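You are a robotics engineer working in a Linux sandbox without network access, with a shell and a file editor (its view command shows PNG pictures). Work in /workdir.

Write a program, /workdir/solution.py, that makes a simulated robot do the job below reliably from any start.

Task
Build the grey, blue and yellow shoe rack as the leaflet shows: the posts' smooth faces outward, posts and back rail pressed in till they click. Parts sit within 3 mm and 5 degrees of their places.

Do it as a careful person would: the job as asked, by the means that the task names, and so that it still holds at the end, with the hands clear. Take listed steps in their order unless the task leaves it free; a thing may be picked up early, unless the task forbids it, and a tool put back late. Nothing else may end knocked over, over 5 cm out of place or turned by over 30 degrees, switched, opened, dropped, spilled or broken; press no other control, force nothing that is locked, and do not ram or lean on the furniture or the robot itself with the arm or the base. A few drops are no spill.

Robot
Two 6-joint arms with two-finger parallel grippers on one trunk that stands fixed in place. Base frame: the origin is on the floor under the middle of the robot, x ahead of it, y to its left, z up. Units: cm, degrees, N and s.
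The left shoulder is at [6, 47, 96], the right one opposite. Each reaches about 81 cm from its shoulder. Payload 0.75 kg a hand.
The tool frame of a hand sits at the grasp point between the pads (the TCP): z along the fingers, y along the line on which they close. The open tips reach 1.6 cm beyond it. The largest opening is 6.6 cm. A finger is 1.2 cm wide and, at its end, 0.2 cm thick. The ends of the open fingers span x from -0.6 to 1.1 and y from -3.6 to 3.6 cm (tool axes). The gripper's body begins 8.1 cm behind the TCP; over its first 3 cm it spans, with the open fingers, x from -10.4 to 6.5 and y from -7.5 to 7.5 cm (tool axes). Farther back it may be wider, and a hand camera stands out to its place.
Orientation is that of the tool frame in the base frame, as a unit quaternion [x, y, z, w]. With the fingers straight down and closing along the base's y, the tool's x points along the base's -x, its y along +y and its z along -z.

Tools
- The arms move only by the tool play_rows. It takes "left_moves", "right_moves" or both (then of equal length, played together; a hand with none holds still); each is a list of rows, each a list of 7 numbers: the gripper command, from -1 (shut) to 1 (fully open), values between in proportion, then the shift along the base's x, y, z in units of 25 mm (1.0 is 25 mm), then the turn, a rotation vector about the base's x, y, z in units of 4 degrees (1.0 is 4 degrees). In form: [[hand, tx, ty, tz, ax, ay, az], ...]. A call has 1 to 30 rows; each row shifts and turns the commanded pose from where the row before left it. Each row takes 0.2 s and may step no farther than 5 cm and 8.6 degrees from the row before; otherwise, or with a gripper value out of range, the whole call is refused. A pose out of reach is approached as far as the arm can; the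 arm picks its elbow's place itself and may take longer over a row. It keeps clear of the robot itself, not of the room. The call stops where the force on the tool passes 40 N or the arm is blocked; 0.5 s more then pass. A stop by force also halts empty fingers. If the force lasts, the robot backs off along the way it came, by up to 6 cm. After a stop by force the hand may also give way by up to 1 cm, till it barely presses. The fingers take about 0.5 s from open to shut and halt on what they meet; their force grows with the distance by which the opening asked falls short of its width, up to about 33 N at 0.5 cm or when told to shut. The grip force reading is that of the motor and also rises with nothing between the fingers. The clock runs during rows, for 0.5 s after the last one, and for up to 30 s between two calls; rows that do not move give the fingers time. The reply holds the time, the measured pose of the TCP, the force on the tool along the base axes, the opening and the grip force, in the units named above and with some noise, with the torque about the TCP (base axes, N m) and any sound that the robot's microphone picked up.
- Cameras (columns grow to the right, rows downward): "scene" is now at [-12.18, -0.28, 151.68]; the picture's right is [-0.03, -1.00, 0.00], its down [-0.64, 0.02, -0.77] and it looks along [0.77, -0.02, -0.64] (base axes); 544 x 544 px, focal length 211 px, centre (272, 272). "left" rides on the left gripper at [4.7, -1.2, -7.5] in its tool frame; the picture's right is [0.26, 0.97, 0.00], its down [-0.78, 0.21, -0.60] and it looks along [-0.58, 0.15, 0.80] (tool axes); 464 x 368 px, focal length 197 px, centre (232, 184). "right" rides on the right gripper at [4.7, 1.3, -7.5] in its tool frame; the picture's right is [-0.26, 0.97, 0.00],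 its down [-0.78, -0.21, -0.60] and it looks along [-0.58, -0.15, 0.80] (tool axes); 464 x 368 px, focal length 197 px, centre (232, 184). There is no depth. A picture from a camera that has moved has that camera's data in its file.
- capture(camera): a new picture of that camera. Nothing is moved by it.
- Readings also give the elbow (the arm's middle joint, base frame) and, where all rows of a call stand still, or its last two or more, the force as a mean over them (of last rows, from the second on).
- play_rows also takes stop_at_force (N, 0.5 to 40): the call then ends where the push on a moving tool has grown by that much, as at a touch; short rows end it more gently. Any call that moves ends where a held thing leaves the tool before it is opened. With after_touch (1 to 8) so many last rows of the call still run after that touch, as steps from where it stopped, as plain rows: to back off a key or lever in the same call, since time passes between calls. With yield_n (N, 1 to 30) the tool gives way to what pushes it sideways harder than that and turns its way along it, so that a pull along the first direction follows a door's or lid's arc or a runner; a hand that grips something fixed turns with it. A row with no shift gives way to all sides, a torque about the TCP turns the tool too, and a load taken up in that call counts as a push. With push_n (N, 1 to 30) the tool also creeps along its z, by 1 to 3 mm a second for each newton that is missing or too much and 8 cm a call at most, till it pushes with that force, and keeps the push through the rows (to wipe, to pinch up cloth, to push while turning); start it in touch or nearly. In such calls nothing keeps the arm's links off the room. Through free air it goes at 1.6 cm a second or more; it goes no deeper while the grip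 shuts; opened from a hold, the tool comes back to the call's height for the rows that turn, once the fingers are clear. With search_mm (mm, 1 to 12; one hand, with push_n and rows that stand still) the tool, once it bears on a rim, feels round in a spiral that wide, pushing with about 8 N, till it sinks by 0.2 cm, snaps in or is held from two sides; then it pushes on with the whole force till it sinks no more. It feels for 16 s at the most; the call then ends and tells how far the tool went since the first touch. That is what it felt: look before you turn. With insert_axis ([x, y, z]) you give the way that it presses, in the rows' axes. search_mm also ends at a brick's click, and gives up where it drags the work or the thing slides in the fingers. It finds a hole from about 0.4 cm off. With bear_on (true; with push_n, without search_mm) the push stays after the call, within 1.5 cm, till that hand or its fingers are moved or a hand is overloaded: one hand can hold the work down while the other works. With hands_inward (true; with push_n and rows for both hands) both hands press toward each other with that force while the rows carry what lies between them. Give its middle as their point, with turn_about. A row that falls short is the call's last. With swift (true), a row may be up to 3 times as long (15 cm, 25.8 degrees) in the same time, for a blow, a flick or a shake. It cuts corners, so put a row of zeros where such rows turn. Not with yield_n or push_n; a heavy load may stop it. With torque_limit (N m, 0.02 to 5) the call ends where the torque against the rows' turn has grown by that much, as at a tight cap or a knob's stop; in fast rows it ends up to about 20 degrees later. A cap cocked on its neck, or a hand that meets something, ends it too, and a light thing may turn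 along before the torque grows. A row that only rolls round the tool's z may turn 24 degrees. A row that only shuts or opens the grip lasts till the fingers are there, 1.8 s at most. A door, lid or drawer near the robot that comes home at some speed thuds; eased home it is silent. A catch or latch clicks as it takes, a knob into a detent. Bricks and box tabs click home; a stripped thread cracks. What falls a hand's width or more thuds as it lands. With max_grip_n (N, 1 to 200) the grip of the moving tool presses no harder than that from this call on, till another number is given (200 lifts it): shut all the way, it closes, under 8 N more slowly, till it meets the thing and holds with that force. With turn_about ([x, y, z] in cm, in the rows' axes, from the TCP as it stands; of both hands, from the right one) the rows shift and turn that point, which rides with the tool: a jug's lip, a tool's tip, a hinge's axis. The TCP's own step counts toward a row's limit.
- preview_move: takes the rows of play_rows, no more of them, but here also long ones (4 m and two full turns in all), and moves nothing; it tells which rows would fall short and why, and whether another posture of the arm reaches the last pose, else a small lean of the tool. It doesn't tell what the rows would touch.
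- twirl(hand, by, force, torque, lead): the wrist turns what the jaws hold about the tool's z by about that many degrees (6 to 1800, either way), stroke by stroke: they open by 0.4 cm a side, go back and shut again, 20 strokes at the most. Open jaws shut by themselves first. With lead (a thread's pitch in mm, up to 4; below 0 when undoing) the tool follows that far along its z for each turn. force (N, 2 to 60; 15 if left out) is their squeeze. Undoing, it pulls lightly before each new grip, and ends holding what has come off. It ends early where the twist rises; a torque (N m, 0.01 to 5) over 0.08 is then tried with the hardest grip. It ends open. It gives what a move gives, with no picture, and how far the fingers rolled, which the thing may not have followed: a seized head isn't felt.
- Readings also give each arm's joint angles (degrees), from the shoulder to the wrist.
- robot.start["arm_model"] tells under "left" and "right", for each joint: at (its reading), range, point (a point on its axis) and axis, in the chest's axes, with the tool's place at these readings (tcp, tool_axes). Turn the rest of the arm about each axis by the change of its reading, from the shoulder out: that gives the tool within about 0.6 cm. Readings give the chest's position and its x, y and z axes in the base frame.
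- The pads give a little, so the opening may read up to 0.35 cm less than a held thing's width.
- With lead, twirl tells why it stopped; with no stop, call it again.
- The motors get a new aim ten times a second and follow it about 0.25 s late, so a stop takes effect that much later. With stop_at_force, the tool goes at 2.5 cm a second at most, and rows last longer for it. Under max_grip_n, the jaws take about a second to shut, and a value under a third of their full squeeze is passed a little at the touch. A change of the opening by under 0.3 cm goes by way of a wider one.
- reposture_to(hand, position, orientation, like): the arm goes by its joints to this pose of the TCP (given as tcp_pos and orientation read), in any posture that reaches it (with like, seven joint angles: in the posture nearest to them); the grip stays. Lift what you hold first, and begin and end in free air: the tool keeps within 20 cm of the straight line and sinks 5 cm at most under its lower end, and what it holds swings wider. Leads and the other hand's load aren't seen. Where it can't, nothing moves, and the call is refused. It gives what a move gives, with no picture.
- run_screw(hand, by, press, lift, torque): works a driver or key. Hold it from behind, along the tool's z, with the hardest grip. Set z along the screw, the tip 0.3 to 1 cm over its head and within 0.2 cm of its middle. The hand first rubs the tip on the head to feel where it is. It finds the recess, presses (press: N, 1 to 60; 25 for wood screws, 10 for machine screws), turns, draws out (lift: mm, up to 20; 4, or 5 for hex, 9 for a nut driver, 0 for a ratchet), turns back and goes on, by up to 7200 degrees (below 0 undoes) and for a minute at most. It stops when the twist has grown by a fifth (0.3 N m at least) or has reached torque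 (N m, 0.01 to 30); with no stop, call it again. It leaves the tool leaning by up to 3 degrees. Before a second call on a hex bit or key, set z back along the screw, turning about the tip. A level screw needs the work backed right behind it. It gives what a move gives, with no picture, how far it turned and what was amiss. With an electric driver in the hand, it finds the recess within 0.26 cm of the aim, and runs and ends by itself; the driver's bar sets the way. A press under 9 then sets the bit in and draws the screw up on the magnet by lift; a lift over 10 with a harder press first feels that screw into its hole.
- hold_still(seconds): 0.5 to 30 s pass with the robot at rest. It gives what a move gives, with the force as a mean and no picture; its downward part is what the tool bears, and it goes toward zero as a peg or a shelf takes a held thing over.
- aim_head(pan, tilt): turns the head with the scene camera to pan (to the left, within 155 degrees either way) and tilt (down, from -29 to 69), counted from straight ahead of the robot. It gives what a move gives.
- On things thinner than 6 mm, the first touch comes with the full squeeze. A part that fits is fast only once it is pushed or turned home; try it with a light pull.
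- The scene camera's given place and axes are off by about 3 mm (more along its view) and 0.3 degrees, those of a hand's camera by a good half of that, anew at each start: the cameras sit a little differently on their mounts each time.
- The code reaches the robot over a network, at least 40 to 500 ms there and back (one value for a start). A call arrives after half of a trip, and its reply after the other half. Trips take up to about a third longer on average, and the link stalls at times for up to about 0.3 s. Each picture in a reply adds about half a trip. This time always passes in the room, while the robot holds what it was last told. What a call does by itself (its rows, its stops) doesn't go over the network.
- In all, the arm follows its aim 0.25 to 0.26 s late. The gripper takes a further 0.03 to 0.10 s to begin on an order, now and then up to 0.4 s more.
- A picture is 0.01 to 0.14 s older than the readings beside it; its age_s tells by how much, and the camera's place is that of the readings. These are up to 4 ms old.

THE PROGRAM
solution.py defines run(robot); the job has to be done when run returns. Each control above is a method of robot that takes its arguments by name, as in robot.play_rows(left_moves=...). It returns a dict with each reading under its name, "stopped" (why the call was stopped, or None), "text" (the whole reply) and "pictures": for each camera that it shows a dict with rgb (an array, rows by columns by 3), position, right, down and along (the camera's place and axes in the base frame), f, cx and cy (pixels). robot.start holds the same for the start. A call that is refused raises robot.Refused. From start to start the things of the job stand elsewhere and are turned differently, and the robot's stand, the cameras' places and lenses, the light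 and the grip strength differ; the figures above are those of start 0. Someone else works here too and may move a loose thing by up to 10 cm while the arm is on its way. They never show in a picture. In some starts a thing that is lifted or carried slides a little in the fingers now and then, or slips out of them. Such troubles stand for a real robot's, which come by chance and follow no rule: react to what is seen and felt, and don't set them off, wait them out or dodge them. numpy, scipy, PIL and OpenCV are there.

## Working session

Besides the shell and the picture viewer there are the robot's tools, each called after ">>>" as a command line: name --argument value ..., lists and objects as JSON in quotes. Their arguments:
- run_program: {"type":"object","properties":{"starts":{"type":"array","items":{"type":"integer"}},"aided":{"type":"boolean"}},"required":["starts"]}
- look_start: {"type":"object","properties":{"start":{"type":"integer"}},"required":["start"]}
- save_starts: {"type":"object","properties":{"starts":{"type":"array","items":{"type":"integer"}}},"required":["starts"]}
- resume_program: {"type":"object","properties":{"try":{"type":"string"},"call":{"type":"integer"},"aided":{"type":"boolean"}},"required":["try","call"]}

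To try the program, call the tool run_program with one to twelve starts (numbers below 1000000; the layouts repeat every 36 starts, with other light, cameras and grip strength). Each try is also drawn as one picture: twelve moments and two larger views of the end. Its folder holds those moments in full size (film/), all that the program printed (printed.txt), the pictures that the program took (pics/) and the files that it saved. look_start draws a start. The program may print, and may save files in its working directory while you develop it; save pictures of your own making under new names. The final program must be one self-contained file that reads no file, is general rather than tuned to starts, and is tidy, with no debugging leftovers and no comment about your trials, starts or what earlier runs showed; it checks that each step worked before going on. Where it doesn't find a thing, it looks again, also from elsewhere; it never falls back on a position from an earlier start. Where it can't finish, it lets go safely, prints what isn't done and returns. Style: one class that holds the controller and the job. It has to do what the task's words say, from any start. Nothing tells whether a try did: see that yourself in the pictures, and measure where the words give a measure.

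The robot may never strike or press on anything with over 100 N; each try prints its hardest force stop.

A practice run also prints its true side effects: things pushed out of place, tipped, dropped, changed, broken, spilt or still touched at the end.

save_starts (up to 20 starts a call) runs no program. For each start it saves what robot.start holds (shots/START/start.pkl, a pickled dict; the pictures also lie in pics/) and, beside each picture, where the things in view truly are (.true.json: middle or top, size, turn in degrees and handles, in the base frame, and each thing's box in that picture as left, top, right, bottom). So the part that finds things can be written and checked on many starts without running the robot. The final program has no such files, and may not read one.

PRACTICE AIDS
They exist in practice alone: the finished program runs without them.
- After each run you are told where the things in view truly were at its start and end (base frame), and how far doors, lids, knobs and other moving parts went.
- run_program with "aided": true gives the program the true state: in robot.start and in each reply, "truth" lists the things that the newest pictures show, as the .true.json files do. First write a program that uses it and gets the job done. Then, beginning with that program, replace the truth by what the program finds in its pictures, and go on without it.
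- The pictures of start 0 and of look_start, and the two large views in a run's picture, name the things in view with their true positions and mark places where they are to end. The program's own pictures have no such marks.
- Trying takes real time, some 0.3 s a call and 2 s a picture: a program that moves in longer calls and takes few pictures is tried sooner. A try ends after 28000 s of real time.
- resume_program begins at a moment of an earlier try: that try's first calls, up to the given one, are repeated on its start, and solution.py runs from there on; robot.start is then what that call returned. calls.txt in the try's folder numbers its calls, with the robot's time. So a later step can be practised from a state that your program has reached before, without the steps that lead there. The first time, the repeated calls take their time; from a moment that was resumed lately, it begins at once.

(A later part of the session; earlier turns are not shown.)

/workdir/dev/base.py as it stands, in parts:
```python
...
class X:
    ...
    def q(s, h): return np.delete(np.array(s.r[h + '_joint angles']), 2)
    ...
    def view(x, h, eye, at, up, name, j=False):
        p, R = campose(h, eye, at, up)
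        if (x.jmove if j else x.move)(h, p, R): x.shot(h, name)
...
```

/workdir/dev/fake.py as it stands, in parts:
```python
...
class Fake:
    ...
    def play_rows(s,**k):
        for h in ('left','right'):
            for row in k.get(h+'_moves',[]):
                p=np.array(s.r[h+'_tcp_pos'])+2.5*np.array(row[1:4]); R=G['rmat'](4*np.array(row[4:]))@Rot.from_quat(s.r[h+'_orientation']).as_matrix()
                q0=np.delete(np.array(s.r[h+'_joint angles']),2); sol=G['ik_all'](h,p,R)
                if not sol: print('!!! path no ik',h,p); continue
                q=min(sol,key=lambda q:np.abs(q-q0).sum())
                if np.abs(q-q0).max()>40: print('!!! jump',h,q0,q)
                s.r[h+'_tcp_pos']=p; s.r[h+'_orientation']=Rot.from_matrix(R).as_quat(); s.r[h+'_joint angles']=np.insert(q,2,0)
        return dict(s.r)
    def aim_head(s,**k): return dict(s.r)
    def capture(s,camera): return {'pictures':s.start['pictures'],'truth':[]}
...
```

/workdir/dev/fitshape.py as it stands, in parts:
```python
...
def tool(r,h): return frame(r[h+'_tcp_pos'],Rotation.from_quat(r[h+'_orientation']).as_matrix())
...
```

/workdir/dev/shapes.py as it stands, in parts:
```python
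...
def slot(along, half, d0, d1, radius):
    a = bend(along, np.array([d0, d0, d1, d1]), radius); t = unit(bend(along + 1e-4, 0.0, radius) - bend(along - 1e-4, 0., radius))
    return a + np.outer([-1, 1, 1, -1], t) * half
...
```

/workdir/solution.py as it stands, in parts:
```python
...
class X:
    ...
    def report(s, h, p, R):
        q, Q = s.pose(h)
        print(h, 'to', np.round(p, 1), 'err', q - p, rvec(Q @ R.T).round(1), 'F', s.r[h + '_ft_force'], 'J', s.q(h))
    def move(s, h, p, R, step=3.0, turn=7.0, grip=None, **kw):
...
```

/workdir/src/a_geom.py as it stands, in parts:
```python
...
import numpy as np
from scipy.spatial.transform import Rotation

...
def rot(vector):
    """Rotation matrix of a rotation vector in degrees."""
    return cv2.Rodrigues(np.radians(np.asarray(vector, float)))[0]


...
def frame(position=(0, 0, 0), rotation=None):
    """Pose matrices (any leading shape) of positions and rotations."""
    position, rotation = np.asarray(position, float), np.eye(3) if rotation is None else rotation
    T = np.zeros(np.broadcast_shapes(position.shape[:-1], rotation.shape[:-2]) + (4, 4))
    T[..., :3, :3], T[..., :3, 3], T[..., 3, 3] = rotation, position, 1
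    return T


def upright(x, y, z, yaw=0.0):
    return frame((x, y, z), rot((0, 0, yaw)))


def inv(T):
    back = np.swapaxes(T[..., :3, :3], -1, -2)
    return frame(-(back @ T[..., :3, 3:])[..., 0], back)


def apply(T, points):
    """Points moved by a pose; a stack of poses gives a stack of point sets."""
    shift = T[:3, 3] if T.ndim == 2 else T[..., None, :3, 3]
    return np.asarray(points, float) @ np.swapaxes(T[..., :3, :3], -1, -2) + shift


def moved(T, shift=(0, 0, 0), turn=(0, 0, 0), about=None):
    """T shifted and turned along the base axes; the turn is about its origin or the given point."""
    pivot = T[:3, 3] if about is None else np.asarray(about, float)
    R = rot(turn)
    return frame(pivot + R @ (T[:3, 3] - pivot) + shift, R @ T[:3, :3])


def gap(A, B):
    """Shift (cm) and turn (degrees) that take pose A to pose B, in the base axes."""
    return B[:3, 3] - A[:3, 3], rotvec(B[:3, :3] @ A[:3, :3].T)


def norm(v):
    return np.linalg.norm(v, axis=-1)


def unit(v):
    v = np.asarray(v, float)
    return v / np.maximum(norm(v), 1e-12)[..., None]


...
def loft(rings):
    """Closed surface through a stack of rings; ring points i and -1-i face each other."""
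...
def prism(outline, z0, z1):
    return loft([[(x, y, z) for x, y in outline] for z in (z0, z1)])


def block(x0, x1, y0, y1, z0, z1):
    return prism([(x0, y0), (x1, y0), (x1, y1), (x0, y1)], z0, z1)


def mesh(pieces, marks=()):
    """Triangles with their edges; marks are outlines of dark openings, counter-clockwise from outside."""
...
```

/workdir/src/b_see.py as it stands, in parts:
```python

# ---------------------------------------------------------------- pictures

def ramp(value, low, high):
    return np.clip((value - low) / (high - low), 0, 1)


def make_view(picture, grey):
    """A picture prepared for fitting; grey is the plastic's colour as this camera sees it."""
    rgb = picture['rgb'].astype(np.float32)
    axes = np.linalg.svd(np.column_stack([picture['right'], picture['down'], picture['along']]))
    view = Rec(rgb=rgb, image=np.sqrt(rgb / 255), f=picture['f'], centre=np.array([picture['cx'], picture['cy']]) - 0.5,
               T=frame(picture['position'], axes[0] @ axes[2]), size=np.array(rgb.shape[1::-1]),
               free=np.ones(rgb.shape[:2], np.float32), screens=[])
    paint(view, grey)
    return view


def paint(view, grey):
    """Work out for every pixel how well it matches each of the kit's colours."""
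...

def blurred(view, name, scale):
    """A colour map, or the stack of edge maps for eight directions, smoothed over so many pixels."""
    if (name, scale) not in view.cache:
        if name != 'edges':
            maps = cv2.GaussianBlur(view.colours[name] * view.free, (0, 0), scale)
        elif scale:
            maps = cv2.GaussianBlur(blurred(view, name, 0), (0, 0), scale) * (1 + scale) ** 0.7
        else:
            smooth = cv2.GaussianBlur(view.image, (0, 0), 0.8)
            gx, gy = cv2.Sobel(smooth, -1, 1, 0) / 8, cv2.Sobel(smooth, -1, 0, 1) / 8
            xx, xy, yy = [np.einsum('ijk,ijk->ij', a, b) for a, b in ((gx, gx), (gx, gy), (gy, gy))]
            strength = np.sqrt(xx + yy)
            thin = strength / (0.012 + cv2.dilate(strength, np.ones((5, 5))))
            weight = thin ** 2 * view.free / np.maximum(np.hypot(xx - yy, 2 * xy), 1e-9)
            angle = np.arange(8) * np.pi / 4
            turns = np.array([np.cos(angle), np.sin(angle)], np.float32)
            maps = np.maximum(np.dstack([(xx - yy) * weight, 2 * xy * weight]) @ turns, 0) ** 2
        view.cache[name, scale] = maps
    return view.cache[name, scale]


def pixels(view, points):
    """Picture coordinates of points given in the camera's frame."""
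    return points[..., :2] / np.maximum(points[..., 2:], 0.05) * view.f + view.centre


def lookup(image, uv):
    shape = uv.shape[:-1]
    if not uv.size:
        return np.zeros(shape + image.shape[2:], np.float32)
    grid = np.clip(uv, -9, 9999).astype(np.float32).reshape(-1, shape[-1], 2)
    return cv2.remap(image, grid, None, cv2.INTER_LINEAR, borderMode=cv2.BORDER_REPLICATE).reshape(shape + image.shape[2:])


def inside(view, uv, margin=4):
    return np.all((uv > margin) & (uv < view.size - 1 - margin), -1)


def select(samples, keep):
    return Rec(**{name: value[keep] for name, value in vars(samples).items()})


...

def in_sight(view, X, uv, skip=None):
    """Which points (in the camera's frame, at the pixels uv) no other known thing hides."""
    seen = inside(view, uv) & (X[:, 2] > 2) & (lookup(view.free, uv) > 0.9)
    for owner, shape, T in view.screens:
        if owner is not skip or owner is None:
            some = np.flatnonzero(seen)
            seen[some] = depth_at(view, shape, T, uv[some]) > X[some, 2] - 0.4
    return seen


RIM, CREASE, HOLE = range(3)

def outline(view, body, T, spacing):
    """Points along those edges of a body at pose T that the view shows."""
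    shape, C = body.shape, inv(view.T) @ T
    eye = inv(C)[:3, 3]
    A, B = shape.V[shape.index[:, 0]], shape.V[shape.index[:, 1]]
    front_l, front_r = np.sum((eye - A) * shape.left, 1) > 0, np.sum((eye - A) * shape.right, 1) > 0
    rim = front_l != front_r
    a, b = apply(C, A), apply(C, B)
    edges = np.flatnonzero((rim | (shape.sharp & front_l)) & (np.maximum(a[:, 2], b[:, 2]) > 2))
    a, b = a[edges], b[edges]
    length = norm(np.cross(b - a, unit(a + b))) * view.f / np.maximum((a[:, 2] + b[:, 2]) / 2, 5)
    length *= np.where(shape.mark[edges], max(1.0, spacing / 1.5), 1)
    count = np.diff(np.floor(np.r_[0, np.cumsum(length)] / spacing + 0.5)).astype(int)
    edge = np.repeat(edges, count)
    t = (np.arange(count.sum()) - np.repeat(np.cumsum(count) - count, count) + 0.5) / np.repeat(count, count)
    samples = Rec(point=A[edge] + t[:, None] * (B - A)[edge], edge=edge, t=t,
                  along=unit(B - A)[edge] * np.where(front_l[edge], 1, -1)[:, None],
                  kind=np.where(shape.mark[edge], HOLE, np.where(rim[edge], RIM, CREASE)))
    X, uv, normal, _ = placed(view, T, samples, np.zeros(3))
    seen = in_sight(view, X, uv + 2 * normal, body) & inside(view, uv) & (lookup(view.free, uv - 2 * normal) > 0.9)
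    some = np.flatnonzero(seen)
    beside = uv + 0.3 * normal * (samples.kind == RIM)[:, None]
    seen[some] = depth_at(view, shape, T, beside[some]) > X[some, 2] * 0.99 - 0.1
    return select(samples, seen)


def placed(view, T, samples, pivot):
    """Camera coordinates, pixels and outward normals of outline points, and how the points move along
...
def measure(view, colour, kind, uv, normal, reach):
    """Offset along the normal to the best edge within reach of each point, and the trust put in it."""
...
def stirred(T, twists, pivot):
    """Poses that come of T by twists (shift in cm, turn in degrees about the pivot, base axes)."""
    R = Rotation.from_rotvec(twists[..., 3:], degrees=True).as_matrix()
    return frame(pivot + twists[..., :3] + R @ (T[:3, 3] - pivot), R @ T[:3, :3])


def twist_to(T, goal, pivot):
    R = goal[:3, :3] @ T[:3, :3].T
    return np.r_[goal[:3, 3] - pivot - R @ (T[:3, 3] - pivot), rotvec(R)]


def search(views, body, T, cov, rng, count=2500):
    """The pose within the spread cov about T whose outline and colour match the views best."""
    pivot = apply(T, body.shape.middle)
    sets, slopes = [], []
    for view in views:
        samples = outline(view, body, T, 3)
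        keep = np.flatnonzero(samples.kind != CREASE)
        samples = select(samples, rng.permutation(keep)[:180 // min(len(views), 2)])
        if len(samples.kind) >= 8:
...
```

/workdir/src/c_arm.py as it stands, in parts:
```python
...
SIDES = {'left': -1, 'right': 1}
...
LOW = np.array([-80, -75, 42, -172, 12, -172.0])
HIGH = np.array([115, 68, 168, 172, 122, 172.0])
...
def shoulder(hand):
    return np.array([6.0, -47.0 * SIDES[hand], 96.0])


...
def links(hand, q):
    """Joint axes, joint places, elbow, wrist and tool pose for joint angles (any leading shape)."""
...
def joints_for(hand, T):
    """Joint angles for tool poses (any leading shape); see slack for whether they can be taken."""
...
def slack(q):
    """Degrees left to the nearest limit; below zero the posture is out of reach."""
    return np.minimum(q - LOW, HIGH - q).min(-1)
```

```bash
cd /workdir; cat >> src/a_geom.py <<'EOF'


# ---------------------------------------------------------------- solids: sets of boxes, for clearance and shadows

def boxes(bounds, T=np.eye(4)):
    """Boxes from rows (x0, x1, y0, y1, z0, z1) given in the frame T."""
    bounds = np.array(bounds, float).reshape(-1, 3, 2)
    return Rec(T=T @ frame(bounds.mean(2)), half=np.abs(np.diff(bounds)[..., 0]) / 2)


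def joined(solids):
    return Rec(T=np.concatenate([s.T for s in solids]), half=np.concatenate([s.half for s in solids]))


def carried(T, solid, grow=0.0):
    return Rec(T=T @ solid.T, half=solid.half + grow)


def beads(solid):
    """Spheres (x, y, z, radius) that fill a solid."""
    found = []
    for T, half in zip(solid.T, solid.half):
        radius = max(half.min(), 0.3)
        span = np.maximum(half - 0.9 * radius, 0)
        axes = [np.linspace(-s, s, int(np.ceil(s / radius - 0.3)) + 1) if s > 0.3 * radius else [0] for s in span]
        points = apply(T, np.stack(np.meshgrid(*axes), -1).reshape(-1, 3))
        found.append(np.column_stack([points, np.full(len(points), radius)]))
    return np.vstack(found)


def clearance(points, radii, solid, limit=4.0):
    """Least distance (up to the limit) between each set of spheres, points[k], and a solid."""
    flat = points.reshape(-1, 3).astype(np.float32)
    radii = np.broadcast_to(radii, points.shape[:-1]).reshape(-1).astype(np.float32)
    reach = np.einsum('kij,kj->ki', np.abs(solid.T[:, :3, :3]), solid.half) + limit + radii.max()
    low, high = solid.T[:, :3, 3] - reach, solid.T[:, :3, 3] + reach
    least, (x, y, z) = np.full(len(flat), limit, np.float32), np.ascontiguousarray(flat.T)
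    for k in np.flatnonzero(np.all((low < (x.max(), y.max(), z.max())) & (high > (x.min(), y.min(), z.min())), 1)):
        (x0, y0, z0), (x1, y1, z1) = low[k].tolist(), high[k].tolist()
        near = np.flatnonzero((z < z1) & (y > y0) & (y < y1) & (x > x0) & (x < x1) & (z > z0))
        out = np.abs(solid.T[k, :3, :3].T @ (flat[near] - solid.T[k, :3, 3]).T) - solid.half[k, :, None]
        distance = np.sqrt(np.sum(np.maximum(out, 0) ** 2, 0)) + np.minimum(out.max(0), 0)
        least[near] = np.minimum(least[near], distance - radii[near])
    return least.reshape(points.shape[:-1]).min(-1)


def shadowed(eye, points, solid, allowance=0.4):
    """Which points a solid hides from the eye; what lies just within its surface doesn't count."""
    rays = points - eye
    length = norm(rays)
    offset = solid.T[:, :3, 3] - eye
    along = offset @ (rays / length[:, None]).T
    k, i = np.nonzero(np.sum(offset ** 2, 1)[:, None] - along ** 2 < np.sum(solid.half ** 2, 1)[:, None])
    start = -np.einsum('ki,kij->kj', offset, solid.T[:, :3, :3])[k]
    step = np.einsum('ki,kij->kj', rays[i], solid.T[k, :3, :3]) + 1e-9
    a, b = (-solid.half[k] - start) / step, (solid.half[k] - start) / step
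    enter, leave = np.minimum(a, b).max(1), np.maximum(a, b).min(1)
    hidden = np.zeros(len(points), bool)
    hidden[i[(enter < leave) & (leave > 0) & (enter < 1 - allowance / length[i])]] = True
    return hidden
EOF
python3 - <<'EOF'
s=open('/workdir/src/b_see.py').read()
a=s.index('def in_sight'); b=s.index('RIM, CREASE')
s=s[:a]+'''def in_sight(view, points, skip=()):
    """Which points lie in the picture with no known thing, other than those to skip, in front of them."""
    X = apply(inv(view.T), points)
    uv = pixels(view, X)
    seen = inside(view, uv) & (X[:, 2] > 2) & (lookup(view.free, uv) > 0.9)
    screens = [solid for name, solid in view.screens.items() if name not in skip]
    if screens and seen.any():
        seen[seen] = ~shadowed(view.T[:3, 3], points[seen], joined(screens))
    return seen


'''+s[b:]
s=s.replace('''    seen = in_sight(view, X, uv + 2 * normal, body) & inside(view, uv) & (lookup(view.free, uv - 2 * normal) > 0.9)
''','''    seen = in_sight(view, apply(T, samples.point), [body.name])
''').replace('screens=[]','screens={}')
a=s.index('def search')
s=s[:a]+'''def search(sights, cov, rng, count=2000):
    """Move the sights (a body at pose T in a view, each) together, within their joint spread cov,
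    to where outlines and colours match best."""
    outlines = [outline(s.view, s.body, s.T, 3) for s in sights]
    outlines = [select(samples, samples.kind != CREASE) for samples in outlines]
    shares = np.sqrt([len(samples.kind) for samples in outlines])
    if shares.max() < 3:
        return
    sets, effect = [], np.zeros_like(cov)
    for k, (s, samples) in enumerate(zip(sights, outlines)):
        samples = select(samples, rng.permutation(len(samples.kind))[:int(180 * shares[k] / shares.sum())])
        if len(samples.kind):
            _, _, normal, slope = placed(s.view, s.T, samples, s.pivot)
            effect[6 * k:6 * k + 6, 6 * k:6 * k + 6] = slope.T @ slope
            sets.append((k, s, samples, normal))
    total, root = sum(len(samples.kind) for _, _, samples, _ in sets), np.linalg.cholesky(cov)
    power, ways = np.linalg.eigh(root.T @ effect @ root / total)
    if power.sum() < 1.5:
        return
    power, ways = power[power > 0.1], (root @ ways[:, power > 0.1]).T.reshape(-1, len(sights), 6)
    cloud = rng.normal(size=(count if power.sum() > 25 else count // 3, len(power)))
    cloud *= rng.uniform(0.5, 1.5, (len(cloud), 1))
    cloud[0] = 0
    for scale in [s for s in (6, 4, 3, 2, 1.4, 1, 1) if s <= max(np.sqrt(power.sum()) / 2.2, 1)]:
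        score = -0.004 * total * np.sum(cloud ** 2, 1)
        for k, s, samples, normal in sets:
            score += likeness(s.view, s.body.colour, stirred(s.T, cloud @ ways[:, k], s.pivot), samples, normal, scale)
        best = cloud[np.argsort(-score)[:20]]
        steps = rng.normal(size=(600, len(power))) * rng.uniform(0.3, 1.6, (600, 1)) / np.sqrt(3 + 5 * power / scale ** 2)
        cloud = np.vstack([best, np.repeat(best, 30, 0) + steps])
    for k, s in enumerate(sights):
        s.T = stirred(s.T, best[0] @ ways[:, k], s.pivot)


def likeness(view, colour, poses, samples, normal, scale):
    """For each pose, how well the outline's points meet edges and the body's colour, at a blur of scale pixels."""
    C = (inv(view.T) @ poses).astype(np.float32)
    x, y, z = (C[:, k, :3] @ samples.point.T.astype(np.float32) + C[:, k, 3:] for k in range(3))
    z = view.f / np.maximum(z, 1)
    (cx, cy), (width, height) = view.centre.tolist(), view.size.tolist()
    u, v = np.clip(x * z + cx, 0, width - 1), np.clip(y * z + cy, 0, height - 1)
    rim, (du, dv) = samples.kind == RIM, (normal.T * (scale + 0.6)).astype(np.float32)
    paint_map = blurred(view, colour, 0.7 * scale)
    score = cv2.remap(paint_map, u - du, v - dv, cv2.INTER_LINEAR) - 0.8 * cv2.remap(paint_map, u + du, v + dv, cv2.INTER_LINEAR)
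    score = score @ rim.astype(np.float32)
    if not rim.all():
        score += 1.5 * cv2.remap(blurred(view, 'hole', scale), u[:, ~rim], v[:, ~rim], cv2.INTER_LINEAR).sum(1)
    turn = np.round(np.arctan2(dv, du) * 8 / np.pi).astype(np.int32) % 8
    cell = ((v + 0.5).astype(np.int32) * width + (u + 0.5).astype(np.int32)) * 8 + turn
    return score + 1.5 * blurred(view, 'edges', 0.8 * scale).take(cell).sum(1)


def refine(sights, cov, reaches=(3, 2.5, 2, 1.5)):
    """Least-squares fit of the sights' outlines to the edges, with the joint spread cov about their expected
    poses. Notes in each what its picture tells (info, pull) and the share of its outline that found an edge."""
    outlines = [outline(s.view, s.body, s.T, 2.5) for s in sights]
    prior = np.linalg.inv(cov)
    for reach in reaches:
        for s, samples in zip(sights, outlines):
            _, uv, normal, s.slope = placed(s.view, s.T, samples, s.pivot)
            s.offset, s.trust = measure(s.view, s.body.colour, samples.kind, uv, normal, reach)
            # Neighbouring points err alike, so a long outline counts for less than its number of points.
            s.weight = s.trust * np.where(samples.kind == CREASE, 0.3, 1) / (0.7 + 0.004 * s.trust.sum())
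        start = np.concatenate([twist_to(s.expected, s.T, s.pivot) for s in sights])
        change = np.zeros((len(sights), 6))
        for _ in range(4):
            for s, step in zip(sights, change):
                weighted = s.slope.T * s.weight / (1 + ((s.offset - s.slope @ step) / (0.4 * reach)) ** 2) ** 2
                s.info, s.pull = weighted @ s.slope, weighted @ s.offset
            change = np.linalg.solve(block_diag(*[s.info for s in sights]) + prior,
                                     np.concatenate([s.pull for s in sights]) - prior @ start).reshape(-1, 6)
        for s, step in zip(sights, change):
            s.T, s.pull, s.offset = stirred(s.T, step, s.pivot), s.pull - s.info @ step, s.offset - s.slope @ step
    for s, samples in zip(sights, outlines):
        hit = (np.abs(s.offset) < 1) * ramp(s.trust, 0, 0.3)
        main, holes = samples.kind != CREASE, samples.kind == HOLE
        s.count, s.support, s.holes = main.sum(), hit[main].sum() / max(main.sum(), 1), np.array([hit[holes].sum(), holes.sum()])
'''
s=s.replace('''    if not uv.size:
        return np.zeros(shape + image.shape[2:], np.float32)''','''    if not uv.size:
        return np.zeros(shape + image.shape[2:], np.float32)''')
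open('/workdir/src/b_see.py','w').write(s)
s=open('/workdir/src/a_geom.py').read()
s=s.replace('from scipy.spatial.transform','from scipy.linalg import block_diag\nfrom scipy.sparse.csgraph import dijkstra\nfrom scipy.spatial.transform')
open('/workdir/src/a_geom.py','w').write(s)
EOF
cat >> src/c_arm.py <<'EOF'


def hand_solid(hand, width):
    """Fingers, gripper body and cameras in the tool frame."""
    finger = np.array([(-0.6, 1.05, 0, 0.5, 0.4, 1.6), (-1.15, 1.45, 0, 1.0, -1.0, 0.4), (-1.7, 2.0, 0, 1.6, -2.8, -1.0),
                       (-2.5, 2.6, 0.2, 2.4, -8.1, -2.8)]) + (0, 0, width / 2, width / 2, 0, 0)
    y = 1.3 * SIDES[hand]
    return boxes([*finger, *finger * (1, 1, -1, -1, 1, 1), (-2.3, 2.3, -7.5, 7.5, -11.3, -8.1), (-11.5, -2.3, -2.4, 2.4, -14, -8.6),
                  (2.3, 6.7, y - 1.6, y + 1.6, -10.2, -7.1), (-3, 3, -3, 3, -22.5, -11.3)])


def limb_solid(hand, q):
    """Forearm and upper arm in the base frame."""
    arm = links(hand, q)
    fore = np.column_stack([np.cross(arm.axes[1], unit(arm.wrist - arm.elbow)), arm.axes[1], unit(arm.wrist - arm.elbow)])
    upper = np.column_stack([np.cross(arm.axes[1], unit(arm.elbow - shoulder(hand))), arm.axes[1], unit(arm.elbow - shoulder(hand))])
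    return joined([boxes((-3, 3, -3.5, 3.5, -3, 32), frame(arm.elbow, fore)), boxes((-5, 4, -5, 5, 0, 33), frame(shoulder(hand), upper))])


def room_for(hand, q, spheres, solid, limit=4.0):
    """Clearance from a solid of the arm at the postures q; spheres are those that ride with the tool."""
    arm = links(hand, q)
    along = np.linspace(0, 1, 9)[:, None]
    points = np.concatenate([apply(arm.T, spheres[:, :3]), arm.elbow[:, None] + along * (arm.wrist - arm.elbow)[:, None]], 1)
    return clearance(points, np.r_[spheres[:, 3], np.full(9, 3.8)], solid, limit)


def strides(a, b, length):
    """Postures from a to b, so spaced that nothing on the arm goes much farther than length between two."""
    count = int(np.ceil(norm((b - a) * (0.9, 0.9, 0.7, 0.35, 0.45, 0.25)) / length))
    return np.linspace(a, b, max(count, 1) + 1)


def route(start, goal, room, rng, margin=2.5):
    """Postures that lead from start to goal with clearance, or None; room(q) gives the clearance of postures."""
    ends = np.array([start, goal])
    tight = np.minimum(room(ends), margin) - 0.35
    weights = np.array([0.9, 0.9, 0.7, 0.3, 0.4, 0.2])

    def free(q, margin):
        away = norm((q[:, None] - ends) * weights)
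        return room(q) >= np.minimum(margin, (tight + 0.12 * np.maximum(away - 2, 0)).min(1))

    if free(strides(start, goal, 1.5), margin).all():
        return ends
    for count, margin in ((80, margin), (250, margin), (500, 0.6 * margin)):
        mix = np.clip(rng.uniform(-0.3, 1.3, (count, 1)), 0, 1)
        spread = rng.uniform(0.1, 1, (count, 1)) * min(count / 120, 1.8)
        nodes = start + mix * (goal - start) + spread * (rng.normal(size=(count, 6)) * (14, 14, 14, 35, 25, 35) - (0, 14, 5, 0, 0, 0))
        nodes = np.clip(nodes, LOW + 2, HIGH - 2)
        nodes = np.vstack([ends, nodes[free(nodes, margin)]])
        cost, known = norm((nodes[:, None] - nodes) * weights) + 4, set()
        cost[0, 1] = 0
        for _ in range(count):
            lengths, before = dijkstra(cost, indices=0, return_predecessors=True)
            if not np.isfinite(lengths[1]):
                break
            path = [1]
            while path[0]:
                path.insert(0, before[path[0]])
            for a, b in zip(path, path[1:]):
                if (a, b) not in known and not free(strides(nodes[a], nodes[b], 1.5), margin).all():
                    cost[a, b] = cost[b, a] = 0
                    break
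                known.add((a, b))
            else:
                return nodes[path]
    return None
EOF
cat > src/d_kit.py <<'EOF'


# ---------------------------------------------------------------- the kit
# A post has its origin at the foot, on the middle of its smooth face, x outward and z up. A shelf has its origin on
# the middle of its top, y toward the back. The rail has its origin at the foot of its back, the board on its top.

TABLE = 74.0
WIDE, DEEP, ROUND, THICK = 12.52, 13.02, 2.70, 1.7
POST, PEG, WALL, RAIL = 13.13, 1.46, 0.76, 4.45
LEVELS = POST * np.array([0, 0.012, 0.035, 0.07, 0.11, 0.16, 0.25, 0.45, 0.62, 0.74, 0.82, 0.88, 0.93, 0.965, 0.988, 1])
STANDING = np.array([[1, 0, 0], [0, 0, 1], [0, -1, 0.0]])


def bend(along, depth, radius):
    """Plan of the points that lie so far along, and so deep under, a flat or rounded face."""
    along, depth = np.broadcast_arrays(np.asarray(along, float), depth)
    if not radius:
        return np.stack([-depth, along], -1)
    angle = np.clip(along / radius, -np.pi / 4, np.pi / 4)
    extra, r = along - angle * radius, radius - depth
    return np.stack([r * np.cos(angle) - extra * np.sin(angle) - radius, r * np.sin(angle) + extra * np.cos(angle)], -1)


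def face_at(along, radius):
    """Frame on such a face, x outward."""
    return upright(*bend(along, 0.0, radius), 0, np.clip(np.degrees(along / radius), -45, 45) if radius else 0)


def level(T, plan, z=0.0):
    return apply(T, np.column_stack([plan, np.full(len(plan), z)]))


def oblong(T, half, near, far):
    return level(T, [(-near, -half), (-near, half), (-far, half), (-far, -half)])


def corner_site(side, back=DEEP):
    cut = ROUND * (1 - np.sqrt(0.5))
    return upright(side * (WIDE - cut), back - cut, 0, 90 - 45 * side)


def side_site(side):
    return upright(side * WIDE, -5.51, 0, 90 - 90 * side)


def post_shape(radius, widths, peg, tabs):
    rings = []
    for z, width in zip(LEVELS, widths):
        arc = np.linspace(-1, 1, 7) * min(radius * np.pi / 4, width - 0.05) if radius else []
        along = np.r_[-width, arc, width]
        rings.append(level(np.eye(4), np.vstack([bend(along, 0.0, radius), bend(along, WALL, radius)[::-1]]), z))
    pegs = [prism(oblong(face_at(s, radius), 0.555, 0.28, 0.65)[:, :2], -PEG, 0) for s in (-peg, peg)]
    return mesh([loft(rings), *pegs, *[prism(oblong(face_at(s, radius), 0.56, 0.25, 0.63)[:, :2], POST, 14.44) for s in tabs]])


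def shelf_shape():
    def ring(inset, z):
        corner = level(corner_site(1), bend(np.linspace(-1, 1, 7) * ROUND * np.pi / 4, inset, ROUND), z)
        return np.vstack([corner, (corner * (-1, 1, 1))[::-1], corner * (-1, -1, 1), (corner * (1, -1, 1))[::-1]])
    holes = [oblong(site, 0.63, 0.24, 0.75) for side in (1, -1) for s in (1, -1)
             for site in (corner_site(side) @ face_at(2.16 * s, ROUND), side_site(side) @ face_at(1.55 * s, 0))]
    return mesh([loft([ring(-0.08, -THICK), ring(-0.08, -0.3), ring(0.0, 0)])], holes)


def rail_shape():
    def ring(z):
        along = np.r_[-3.03, np.linspace(-1, 1, 7) * ROUND * np.pi / 4]
        outer, inner = (level(corner_site(1, 0), bend(along, depth, ROUND), z) for depth in (0.0, WALL))
        return np.vstack([outer, (outer * (-1, 1, 1))[::-1], inner * (-1, 1, 1), inner[::-1]])
    pegs = [prism(oblong(corner_site(side, 0) @ face_at(2.17 * s, ROUND), 0.555, 0.28, 0.65)[:, :2], -PEG, 0)
            for side in (1, -1) for s in (1, -1)]
    return mesh([loft([ring(0), ring(RAIL)]), *pegs])


def corner_solid(T, spans):
    """A rounded wall from rows (half its length, from z, to z)."""
    solids = [boxes((-WALL - 0.05, 0, -0.85, 0.85, spans[0][1], spans[-1][2]), T)]
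    for s in (1, -1):
        solids += [boxes((-WALL, 0, -1.0 * s, (width - 1.8) * s, z0, z1), T @ face_at(1.8 * s, ROUND)) for width, z0, z1 in spans]
    return joined(solids)


def board_blocks():
    holders = [(x - 3.6, x + 3.6, y - 3, y + 3, 0, 1.6) for x in (-10.46, 0.54) for y in (21.45, 30.45, -20.9, -29.9)]
    bars = [(-10.9, 3.1, *sorted((y + s, y + 2.2 * s)), 0, 4.7) for y in (40.25, -40.5) for s in (1, -1)]
    return [(-17, 17, -44, 44, -0.9, 0), *holders, *bars, (7.3, 8.3, -39.4, -13.8, 0, 1.0), (12.1, 13.0, -39.4, -13.8, 0, 2.5)]


KINDS = {
    'side post': Rec(
        shape=post_shape(0, [3.29, 3.29, 2.64, 2.18, 1.91, 1.63, 1.55, 1.51, 1.56, 1.71, 1.99, 2.35, 2.78, 3.22, 3.78, 3.78],
                         1.54, (-3.09, 0, 3.09)),
        solid=boxes([(-WALL, 0, -w, w, z0, z1) for w, z0, z1 in ((2.1, -PEG, 0), (3.2, 0, 0.8), (1.7, 0.8, 11), (2.7, 11, 12.3), (3.7, 12.3, 14.44))])),
    'corner post': Rec(
        shape=post_shape(ROUND, [3.05, 3.05, 2.64, 2.31, 2.14, 2.02, 1.97, 1.97, 1.99, 2.05, 2.14, 2.31, 2.62, 3.07, 3.7, 3.7], 2.175, (0,)),
        solid=joined([corner_solid(np.eye(4), ((2.9, -PEG, 0.8), (2.05, 0.8, 11.7), (3.5, 11.7, POST))), boxes((-WALL, 0, -0.6, 0.6, POST, 14.44))])),
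    'shelf': Rec(shape=shelf_shape(), solid=boxes([(-12.6, 12.6, -11.6, 11.6, -THICK, 0), (-11.1, 11.1, -13.1, 13.1, -THICK, 0)])),
    'rail': Rec(shape=rail_shape(), solid=joined([boxes((-10.2, 10.2, -WALL, 0, 0, RAIL)),
                                                  *[corner_solid(corner_site(side, 0), ((3.0, -PEG, RAIL),)) for side in (1, -1)]])),
    'board': Rec(shape=mesh([block(*bounds) for bounds in board_blocks()]), solid=boxes(board_blocks())),
}
EOF
cat src/a_geom.py src/b_see.py src/c_arm.py src/d_kit.py > /tmp/lib.py; python3 - <<'EOF'
import time; t=time.time()
exec(open('/tmp/lib.py').read()); print(time.time()-t)
for k,v in KINDS.items(): print(k,len(v.solid.half),len(beads(v.solid)),len(v.shape.F),v.shape.middle)
print(len(beads(hand_solid('left',3))))
EOF
```

```text
0.6903159618377686
side post 5 135 184 [-0.38  0.    6.49]
corner post 8 134 608 [-1.22251747  0.          6.49      ]
shelf 2 418 164 [ 0.    0.   -0.85]
rail 7 290 172 [ 0.         -1.80471248  1.495     ]
board 15 4189 180 [0.  0.  1.9]
64
```

```bash
cd /workdir; python3 - <<'EOF'
s=open('src/a_geom.py').read()
s=s.replace('def beads(solid):','def beads(solid, least=0.3):').replace('radius = max(half.min(), 0.3)','radius = max(half.min(), least)')
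open('src/a_geom.py','w').write(s)
EOF
cat > src/e_core.py <<'EOF'


# ---------------------------------------------------------------- the job

FRICTION = np.array([0.3, 0.62, 0.37, 0.15, 0.15, 0.25])
PLAY = np.array([0.4, 0.4, 0.5, 1.0, 1.0, 1.0])
ARM_SPREAD = np.r_[0.8, 0.8, 1.0, 2.0, 2.0, 2.0, PLAY]


def joint_errors(hand, q, side):
    """How the hidden terms of an arm (zero offsets, play) add to its joint readings."""
    return np.hstack([np.eye(6), np.eye(6)])


def lever(T, middle, pivot):
    """Maps a twist in the axes of T about a point in it to one in the base axes about the pivot."""
    R = T[:3, :3]
    return np.block([[R, np.radians(np.cross(R.T, pivot - apply(T, middle))).T], [np.zeros((3, 3)), R]])


def spread(shift, turn):
    return np.diag(np.r_[np.ones(3) * shift, np.ones(3) * turn] ** 2)


class Trouble(Exception):
    """A step did not work out."""


class ShoeRackJob:
    """Controller and job. One Kalman filter holds the arms' hidden errors, the cameras' mounts and the parts' poses."""

    def __init__(self, robot):
        self.robot, self.rng = robot, np.random.default_rng(0)
        self.cov, self.nodes, self.things, self.arms, self.eyes = np.zeros((0, 0)), [], {}, {}, {}
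        for hand in SIDES:
            self.arms[hand] = self.add_node(hand, None, None, np.diag(ARM_SPREAD ** 2), terms=np.zeros(len(ARM_SPREAD)),
                                            side=np.zeros(6), q=None, grip=1.0, held=None)
        self.take_in(robot.start)
        for name, picture in robot.start['pictures'].items():
            arm = self.arms.get(name)
            mount = inv(arm.read) @ camera_pose(picture) if arm else camera_pose(picture)
            self.eyes[name] = self.add_node(name + ' eye', arm, mount, spread(0.17, 0.2) if arm else spread(0.3, 0.3),
                                            mount=mount, grey=None, picture=picture)

    # ------------------------------------------------------------ what is where

    def add_node(self, name, parent, T, cov, middle=np.zeros(3), **more):
        node = Rec(name=name, parent=parent, T=T, middle=middle, slot=slice(len(self.cov), len(self.cov) + len(cov)), **more)
        self.cov = block_diag(self.cov, cov) if self.nodes else cov
        self.nodes.append(node)
        return node

    def add_thing(self, name, kind, colour, T, cov, parent=None):
        model = KINDS[kind]
        self.things[name] = self.add_node(name, parent, T, cov, model.shape.middle, kind=kind, colour=colour, shape=model.shape,
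                                          solid=model.solid, known=True)
        return self.things[name]

    def pose(self, node):
        return node.T if node.parent is None else self.pose(node.parent) @ node.T

    def centre(self, node):
        return apply(self.pose(node), node.middle)

    def slope(self, node, pivot):
        """How a node shifts and turns about the pivot as the filter's state changes."""
        H = np.zeros((6, len(self.cov)))
        while node:
            if node.name in self.arms:
                errors = joint_errors(node.name, node.q, node.side)
                arm = links(node.name, node.q + errors @ node.terms)
                H[:, node.slot] = np.vstack([np.radians(np.cross(arm.axes, pivot - arm.places)).T, arm.axes.T]) @ errors
            else:
                H[:, node.slot] = lever(self.pose(node), node.middle, pivot)
            node = node.parent
        return H

    def doubt(self, node, against, pivot):
        """Covariance of one node's pose against another's."""
        H = self.slope(node, pivot) - self.slope(against, pivot)
        return H @ self.cov @ H.T

    def nudge(self, change):
        for node in self.nodes:
            step = change[node.slot]
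            if node.name in self.arms:
                node.terms = node.terms + step
                self.set_reading(node, node.read)
            else:
                node.T = node.T @ moved(np.eye(4), step[:3], step[3:], node.middle)

    def attach(self, node, parent):
        """Let a thing ride with another from now on, or with none."""
        T, pivot = self.pose(node), self.centre(node)
        F = np.eye(len(self.cov))
        F[node.slot] = np.linalg.solve(lever(T, node.middle, pivot), self.slope(node, pivot) - self.slope(parent, pivot))
        self.cov = F @ self.cov @ F.T
        node.parent, node.T = parent, inv(self.pose(parent)) @ T if parent else T

    def put(self, node, parent, T, cov):
        """Forget where a thing was: it is now at T against the parent."""
        self.cov[node.slot], self.cov[:, node.slot] = 0, 0
        self.cov[node.slot, node.slot] = cov
        node.parent, node.T = parent, T

    def loosen(self, node, cov, axes=None):
        """Allow that a thing has moved; cov is in its own axes or the given ones."""
        turn = np.eye(6) if axes is None else np.kron(np.eye(2), self.pose(node)[:3, :3].T @ axes)
        self.cov[node.slot, node.slot] += turn @ cov @ turn.T

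    def set_reading(self, arm, read):
        q = joints_for(arm.name, read)
        if arm.q is not None:
            keep = np.ones(len(self.cov))
            play = np.arange(arm.slot.stop - 6, arm.slot.stop)
            keep[play] = np.exp(-np.maximum(np.abs(q - arm.q) - 0.05, 0) / 6)
            self.cov *= np.outer(keep, keep)
            self.cov[play, play] += (1 - keep[play] ** 2) * PLAY ** 2
            arm.terms = arm.terms * keep[arm.slot]
        arm.read, arm.q = read, q
        arm.T = links(arm.name, self.true_joints(arm.name, q)).T

    def true_joints(self, hand, q):
        arm = self.arms[hand]
        return q + joint_errors(hand, q, arm.side) @ arm.terms

    def take_in(self, reply):
        self.reply = reply
        for hand, arm in self.arms.items():
            self.set_reading(arm, frame(reply[hand + '_tcp_pos'], Rotation.from_quat(reply[hand + '_orientation']).as_matrix()))
            arm.width, arm.force = reply[hand + '_width'], np.array(reply[hand + '_ft_force'])

    def arm_solid(self, hand, grow=0.0):
        arm = self.arms[hand]
        return joined([carried(arm.T, hand_solid(hand, arm.width), grow), limb_solid(hand, self.true_joints(hand, arm.q))])

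    def solids(self, skip=()):
        """Everything known that can be in the way, by name."""
        found = {name: carried(self.pose(thing), thing.solid) for name, thing in self.things.items() if thing.known}
        found.update({hand: self.arm_solid(hand) for hand in SIDES})
        return {name: solid for name, solid in found.items() if name not in skip}

    def obstacles(self, skip=()):
        fixed = [boxes([(25, 120, -110, 110, 0, TABLE), (-40, 22, -62, 62, 0, 84), (-40, -4, -18, 18, 84, 165)])]
        if 'board' in self.things:
            fixed.append(boxes([(21, 45, 5, 58, 0, 33), (-25, 25, 46, 90, 0, 9)], self.pose(self.things['board'])))
        return joined(fixed + list(self.solids(skip).values()))

    # ------------------------------------------------------------ looking

    def snap(self, camera):
        """A new picture, with the camera's best known pose and what may stand in front of things."""
        eye, arm = self.eyes[camera], self.arms.get(camera)
        eye.picture = self.robot.capture(camera=camera)['pictures'][camera]
        if arm:
            self.set_reading(arm, camera_pose(eye.picture) @ inv(eye.mount))
        view = make_view(eye.picture, eye.grey)
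        view.eye, view.T = eye, self.pose(eye)
        if arm:
            mask_fingers(view, carried(inv(eye.T), hand_solid(camera, arm.width)), eye.grey)
        self.cast_screens(view)
        return view

    def cast_screens(self, view):
        view.T, view.screens = self.pose(view.eye), self.solids(SIDES)
        view.screens.update({hand: self.arm_solid(hand, 0.15) for hand, arm in self.arms.items() if arm is not view.eye.parent})

    def sight(self, view, things, enough=0.55):
        """Fit things to the newest picture and let the filter learn from those that are found. Gives their sights."""
        self.cast_screens(view)
        sights = [Rec(view=view, body=thing, T=self.pose(thing), expected=self.pose(thing), pivot=self.centre(thing)) for thing in things]
        search(sights, self.sight_cov(sights), self.rng)
        refine(sights, self.sight_cov(sights))
        found = [s for s in sights if s.count >= 15 and s.support >= enough]
        if found and any(s.count and s.support < enough for s in sights):
            refine(found, self.sight_cov(found), (2, 1.5))
        if found:
            self.learn(found)
        return sights

    def sight_slope(self, sights):
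        return np.vstack([self.slope(s.body, s.pivot) - self.slope(s.view.eye, s.pivot) for s in sights])

    def sight_cov(self, sights):
        H = self.sight_slope(sights)
        return H @ self.cov @ H.T + block_diag(*[MISFIT[s.body.kind] for s in sights])

    def learn(self, sights):
        view, total = sights[0].view, np.zeros(len(self.cov))
        info, pull = block_diag(*[s.info for s in sights]), np.concatenate([s.pull for s in sights])
        for _ in range(3):
            back = view.T @ inv(self.pose(view.eye))
            miss = np.concatenate([twist_to(back @ self.pose(s.body), s.T, s.pivot) for s in sights])
            H = self.sight_slope(sights)
            gain = self.cov @ H.T @ np.linalg.inv(np.eye(len(info)) + info @ self.sight_cov(sights))
            change = gain @ (info @ (miss + H @ total) + pull) - total
            total += change
            self.nudge(change)
        self.cov -= gain @ info @ H @ self.cov
        self.cov = (self.cov + self.cov.T) / 2

    # ------------------------------------------------------------ moving

    def aim(self, hand, T):
        """The joint readings at which the tool truly is at T."""
        q = true = joints_for(hand, T)
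        for _ in range(2):
            q = q + true - self.true_joints(hand, q)
        return q

    def riders(self, hand, width=None):
        """Spheres that ride with the tool: the hand and what it holds."""
        arm = self.arms[hand]
        spheres = [beads(hand_solid(hand, arm.width if width is None else width))]
        if arm.held:
            spheres.append(beads(carried(arm.held.T, arm.held.solid), 1.2 if arm.held.kind == 'shelf' else 0.55))
        return np.vstack(spheres)

    def play(self, hand, rows, **options):
        for first in range(0, len(rows), 30):
            self.take_in(self.robot.play_rows(**{hand + '_moves': np.asarray(rows[first:first + 30], float).tolist()}, **options))
            if self.reply['stopped']:
                break
        return self.reply['stopped']

    def follow(self, hand, path, **options):
        """Go through the postures, leading each joint by its friction. Gives why the arm stopped early, if it did."""
        arm = self.arms[hand]
        start, side, aims = arm.q, arm.side, [arm.q + FRICTION * arm.side]
        for before, q in zip([start, *path], path):
            side = np.clip(side + np.sign(q - before) * ramp(np.abs(q - before), 0.02, 0.1) * 2, -1, 1)
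            aims.append(q + FRICTION * side)
        poses, rows = links(hand, np.array(aims)).T, []
        for A, B in zip(poses, poses[1:]):
            shift, turn = gap(A, B)
            count = int(max(norm(shift) / 4.9, norm(turn) / 8.5)) + 1
            rows += [np.r_[arm.grip, shift / 2.5 / count, turn / 4 / count]] * count
        arm.side = side
        return self.play(hand, rows, **options)

    def paced(self, hand, postures, step):
        """Postures along a fine path, a row apart, starting and ending gently."""
        poses = links(hand, postures).T
        turns = np.degrees(Rotation.from_matrix(poses[1:, :3, :3] @ np.swapaxes(poses[:-1, :3, :3], 1, 2)).magnitude())
        cost = np.max([norm(np.diff(poses[:, :3, 3], axis=0)), turns / 2, np.abs(np.diff(postures, axis=0)).max(1) / 3], 0)
        gone = np.r_[0, np.cumsum(cost + 1e-9)]
        count = int(np.ceil(gone[-1] / step)) + (2 if gone[-1] > 2.5 else 0)
        speed = np.minimum(np.minimum(np.arange(count) + 1, count - np.arange(count)) / 3, 1)
        return np.column_stack([np.interp(gone[-1] * np.cumsum(speed) / speed.sum(), gone, column) for column in postures.T])

    def travel(self, hand, T, skip=()):
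        """Go to a pose by a clear way."""
        arm, goal = self.arms[hand], joints_for(hand, T)
        solid, spheres = self.obstacles([hand, arm.held and arm.held.name, *skip]), self.riders(hand)
        start = self.true_joints(hand, arm.q)
        stops = route(start, goal, lambda q: room_for(hand, q, spheres, solid, 2.6), self.rng) if slack(goal) > -6 else None
        if stops is None:
            raise Trouble(f'no way for the {hand} arm')
        fine = np.vstack([start] + [strides(a, b, 1.5)[1:] for a, b in zip(stops, stops[1:])])
        path = [2 * q - self.true_joints(hand, q) for q in self.paced(hand, fine, 4.0)]
        if self.follow(hand, path[:-1] + [self.aim(hand, T)]):
            raise Trouble(f'the {hand} arm was stopped: {self.reply["stopped"]}')

    def slide(self, hand, T, step=1.5, **options):
        """Go to a pose in a straight line."""
        start = self.arms[hand].T
        shift, turn = gap(start, T)
        count = int(max(norm(shift), norm(turn) / 2) / step) + 1
        return self.follow(hand, [self.aim(hand, moved(start, shift * k, turn * k)) for k in np.linspace(0, 1, count + 1)[1:]], **options)

    def settle(self, hand, T, within=0.12, tries=3, point=np.zeros(3)):
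        """Close in on a pose till a point of the tool is within so many cm of its place."""
        for _ in range(tries):
            now = self.arms[hand].T
            if norm(apply(now, point) - apply(T, point)) < within and norm(gap(now, T)[1]) < 5 * within:
                break
            self.slide(hand, T)

    def set_grip(self, hand, width, **options):
        arm = self.arms[hand]
        arm.grip = float(np.clip(width / 3.3 - 1, -1, 1))
        self.play(hand, [np.r_[arm.grip, np.zeros(6)]] * 2, **options)
EOF
python3 - <<'EOF'
s=open('/workdir/src/b_see.py').read()
s=s.replace('''def make_view(picture, grey):''','''def camera_pose(picture):
    left, _, right = np.linalg.svd(np.column_stack([picture['right'], picture['down'], picture['along']]))
    return frame(picture['position'], left @ right)


def make_view(picture, grey):''')
s=s.replace('''    axes = np.linalg.svd(np.column_stack([picture['right'], picture['down'], picture['along']]))
''','').replace("T=frame(picture['position'], axes[0] @ axes[2])","T=camera_pose(picture)")
s=s.replace('''def blurred(''','''def mask_fingers(view, solid, grey):
    """Leave out the camera's own fingers; the solid is in the camera's frame."""
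    u, v = np.meshgrid(*[(np.arange(0, n, 4) + 1.5 - c) / view.f for n, c in zip(view.size, view.centre)])
    hit = shadowed(np.zeros(3), 30 * np.dstack([u, v, np.ones_like(u)]).reshape(-1, 3), select(solid, slice(8)))
    rough = cv2.resize(hit.reshape(u.shape).astype(np.uint8), tuple(view.size.tolist()), interpolation=cv2.INTER_NEAREST)
    dark = (cv2.GaussianBlur(view.rgb, (0, 0), 1).max(2) < 0.5 * grey.max()).astype(np.uint8)
    sure = cv2.erode(rough, np.ones((25, 25))) | cv2.dilate(rough, np.ones((19, 19))) & dark
    view.free = 1 - cv2.dilate(sure, np.ones((7, 7))).astype(np.float32)


def blurred(''',1)
open('/workdir/src/b_see.py','w').write(s)
EOF
cat >> src/d_kit.py <<'EOF'
EOF
python3 - <<'EOF'
s=open('/workdir/src/e_core.py').read()
s=s.replace('''class Trouble''','''MISFIT = {'side post': spread(0.02, 0.15), 'corner post': spread(0.02, 0.15), 'shelf': spread(0.02, 0.08),
          'rail': spread(0.03, 0.15), 'board': spread(0.1, 0.2)}


class Trouble''',1)
open('/workdir/src/e_core.py','w').write(s)
EOF
cat > dev/tail.py <<'EOF'


# ================================================================ development aids
import pickle, time, os, traceback
np.set_printoptions(precision=2, suppress=True, linewidth=170)
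cv2.setNumThreads(1)
DOWN = np.diag([-1., 1, -1])


class Recorder:
    def __init__(s, robot):
        s.robot, s.start, s.calls, s.Refused = robot, robot.start, [], robot.Refused
        s.truth = {}; s.note(robot.start)
    def note(s, r):
        if r.get('truth'): s.truth = r['truth']
    def __getattr__(s, name):
        def call(**k):
            r = getattr(s.robot, name)(**k); s.note(r)
            s.calls.append((name, k, {a: ({c: {x: y for x, y in p.items() if x != 'rgb'} for c, p in b.items()} if a == 'pictures' else b) for a, b in r.items()}))
            return r
        return call


def extra(reply):
    return ' | '.join(l for l in reply['text'].split('\n') if not l.startswith(('left_', 'right_', 'chest', 'head pan', 'time_s', 'left joints', 'right joints')))


def draw(v, items, sc=1, gam=0.8):
    im = (255 * (v.rgb[:, :, ::-1] / 255.) ** gam).astype(np.uint8)
    im[v.free < 0.5] //= 2
    im = cv2.resize(im, None, fx=sc, fy=sc, interpolation=cv2.INTER_CUBIC)
    for body, T, col in items:
        s = outline(v, body, T, 3 / sc); X, uv, n, _ = placed(v, T, s, np.zeros(3))
        p = np.round((uv[s.kind != 1] + 0.5) * sc - 0.5).astype(int); im[p[:, 1], p[:, 0]] = col
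    return im


class Dev(ShoeRackJob):
    def __init__(s, robot):
        s.seen = []; s.t0 = time.process_time(); s.view_items = None
        super().__init__(Recorder(robot))
    def n(s): return len(s.robot.calls)
    def sight(s, view, things, *a, **k):
        out = super().sight(view, things, *a, **k)
        arm = view.eye.parent
        s.seen.append(dict(n=s.n(), cam=view.eye.name.split()[0], T=view.T, post=s.pose(view.eye), mount=view.eye.mount, grey=view.eye.grey,
                           arms={h: (a.q, a.side, a.width, a.held and a.held.name) for h, a in s.arms.items()},
                           sights=[dict(name=x.body.name, T=x.T, expected=x.expected, pivot=x.pivot, info=x.info, pull=x.pull, support=x.support, count=x.count, holes=x.holes) for x in out]))
        return out
    def dump(s):
        pickle.dump(dict(calls=s.robot.calls, seen=s.seen, things={n: s.pose(t) for n, t in s.things.items()}), open('log.pkl', 'wb'))
        print('cpu %.0f s, %d calls, time %.0f' % (time.process_time() - s.t0, s.n(), s.reply['time_s']))
    def true_things(s):
        """the things as the aid gives them (standing or flat ones only)"""
        tr = s.robot.truth
        g = [t for t in tr if t['name'] == 'grey rack shelf'][0]
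        bl, ye = [[t for t in tr if t['name'] == c + ' rack shelf'][0] for c in ('blue', 'yellow')]
        d = np.array(bl['centre']) - ye['centre']; yaw = np.degrees(np.arctan2(-d[0], d[1]))
        W = upright(*((np.array(bl['centre']) + ye['centre']) / 2)[:2], 74.9, yaw) @ frame((4.05, 0.1, 0))
        s.add_thing('board', 'board', 'wood', W, spread((.3, .3, .05), (.05, .05, .5)))
        s.add_thing('grey shelf', 'shelf', 'grey', upright(*g['centre'][:2], 76.6, g['yaw']), spread((.1, .1, .03), (.1, .1, .5)))
        for c, t in (('blue', bl), ('yellow', ye)):
            s.add_thing(c + ' shelf', 'shelf', c, upright(*t['centre'], yaw) @ frame((0, .85, 0), STANDING), spread(.1, .7))
        for t in tr:
            c, *k = t['name'].split(); k = ' '.join(k)
            if k in ('side post', 'corner post') and t['tilt'] < 4:
                name = t['name'] + (' 2' if t['name'] + ' 1' in s.things else ' 1')
                T = upright(*t['centre'], t['yaw']) @ (frame((.38, 0, -6.49)) if k == 'side post' else upright(1.42, 1.42, -6.49, 45))
                s.add_thing(name, k, c, T, spread(.1, 1))
            if k == 'back rail' and t['tilt'] < 4:
                s.add_thing('rail', 'rail', 'yellow', upright(*t['centre'], t['yaw']) @ frame((0, 1.85, -1.53)), spread(.1, 1))
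    def rough_grey(s):
        for name, eye in s.eyes.items():
            im = eye.picture['rgb'].astype(np.float32); d = im[(im.max(2) < 80) & (im.max(2) > 20)].mean(0) + 3; d = d / d[1]
            eye.grey = (165 * d * (np.exp([-.04, 0, .04]) if name == 'scene' else np.exp([-.12, 0, .14]))).astype(np.float32)
    def learn_grey(s, view):
        g = np.linspace(-8, 8, 15); P = apply(s.pose(s.things['grey shelf']), [(x, y, 0) for x in g for y in g])
        P = P[in_sight(view, P, ['grey shelf'])]
        if len(P) > 40:
            view.eye.grey = np.median(lookup(view.rgb, pixels(view, apply(inv(view.T), P))), 0); paint(view, view.eye.grey); return True
    def begin(s):
        s.rough_grey(); s.true_things()
        for h in SIDES:
            s.slide(h, moved(s.arms[h].T, (0, 0, 5)), 3)
        for h in SIDES:
            s.travel(h, frame((26, -40 * SIDES[h], 114), DOWN))
        r = s.robot.aim_head(pan=0, tilt=50); s.take_in(r)
        e = s.eyes['scene']; e.T = e.mount = camera_pose(s.robot.capture(camera='scene')['pictures']['scene'])
        for k in list(s.things): s.nodes.remove(s.things.pop(k))
        s.cov = s.cov[:s.nodes[-1].slot.stop, :s.nodes[-1].slot.stop]; s.true_things()
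        v = s.snap('scene'); s.learn_grey(v); s.sight(v, list(s.things.values()))
    def tcp_for(s, h, eye, at, up, lean=18):
        """tool pose that puts the camera at eye, with 'at' seen lean degrees off the tool's z"""
        a = unit(np.asarray(at, float) - eye); x = -unit(up - a * (a @ up)); R = np.column_stack([x, np.cross(a, x), a]) @ rot((0, lean, 0))
        return frame(eye - R @ s.eyes[h].mount[:3, 3], R)


def run(robot):
    job = Exp(robot)
    try:
        job.go()
    except Exception:
        print(traceback.format_exc()[-900:])
    job.dump()
EOF
cat > dev/x1.py <<'EOF'
class Exp(Dev):
    def go(s):
        s.begin()
        c = s.centre(s.things['grey shelf']); rng = np.random.default_rng(int(c[0] * 100))
        for h in SIDES:
            solid, sph = s.obstacles([h]), s.riders(h)
            Q = []
            while len(Q) < 34:
                at = c + (0, -8 * SIDES[h], 3) + rng.normal(size=3) * (3, 5, 2)
                d = unit(rng.normal(size=3) + (-0.3, -0.3 * SIDES[h], 0.6))
                if d[2] < 0.3: continue
                T = s.tcp_for(h, at + d * rng.uniform(22, 34), at, unit(rng.normal(size=3)), rng.uniform(10, 30)); q = joints_for(h, T)
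                if slack(q) > 4 and room_for(h, q[None], sph, solid, 6)[0] > 5: Q.append(q)
            first = True
            while Q:
                q = Q.pop(int(np.argmin([norm(x - s.arms[h].q) for x in Q])))
                for rep in range(2 if len(Q) % 4 == 0 else 1):
                    if rep: s.slide(h, links(h, s.true_joints(h, s.arms[h].q - 2 * s.arms[h].side)).T)
                    else:
                        try: s.travel(h, links(h, q).T)
                        except Trouble as e: print(e); continue
                        s.seen[-1]['next'] = s.aim(h, links(h, q).T) - s.arms[h].q
                    v = s.snap(h)
                    if first: first = not s.learn_grey(v)
                    out = s.sight(v, [t for t in s.things.values() if t.kind != 'board'])
            print(h, s.arms[h].terms[:6])
            s.travel(h, frame((26, -40 * SIDES[h], 114), DOWN))
EOF
cat > dev/mk.sh <<'EOF'
#!/bin/bash
# mk.sh experiment-file : build a development solution.py
cd /workdir; cat src/*.py dev/tail.py "$@" > solution.py; python3 -c "import ast;ast.parse(open('solution.py').read())"
EOF
chmod +x dev/mk.sh; dev/mk.sh dev/x1.py; ls runs/013_start0; cat runs/013_start0/calls.txt | head; python3 dev/fake.py 2>&1 | tail -1
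```

```text
calls.pkl
calls.txt
film
film.png
log.pkl
pics
printed.txt
solution.py
1 1.1 s play_rows
2 4.0 s play_rows
3 5.5 s play_rows
4 8.9 s play_rows
5 10.5 s aim_head
6 11.0 s capture
7 13.6 s play_rows
8 14.1 s capture
9 17.1 s play_rows
10 17.5 s capture
KeyError: 'Rot'
```

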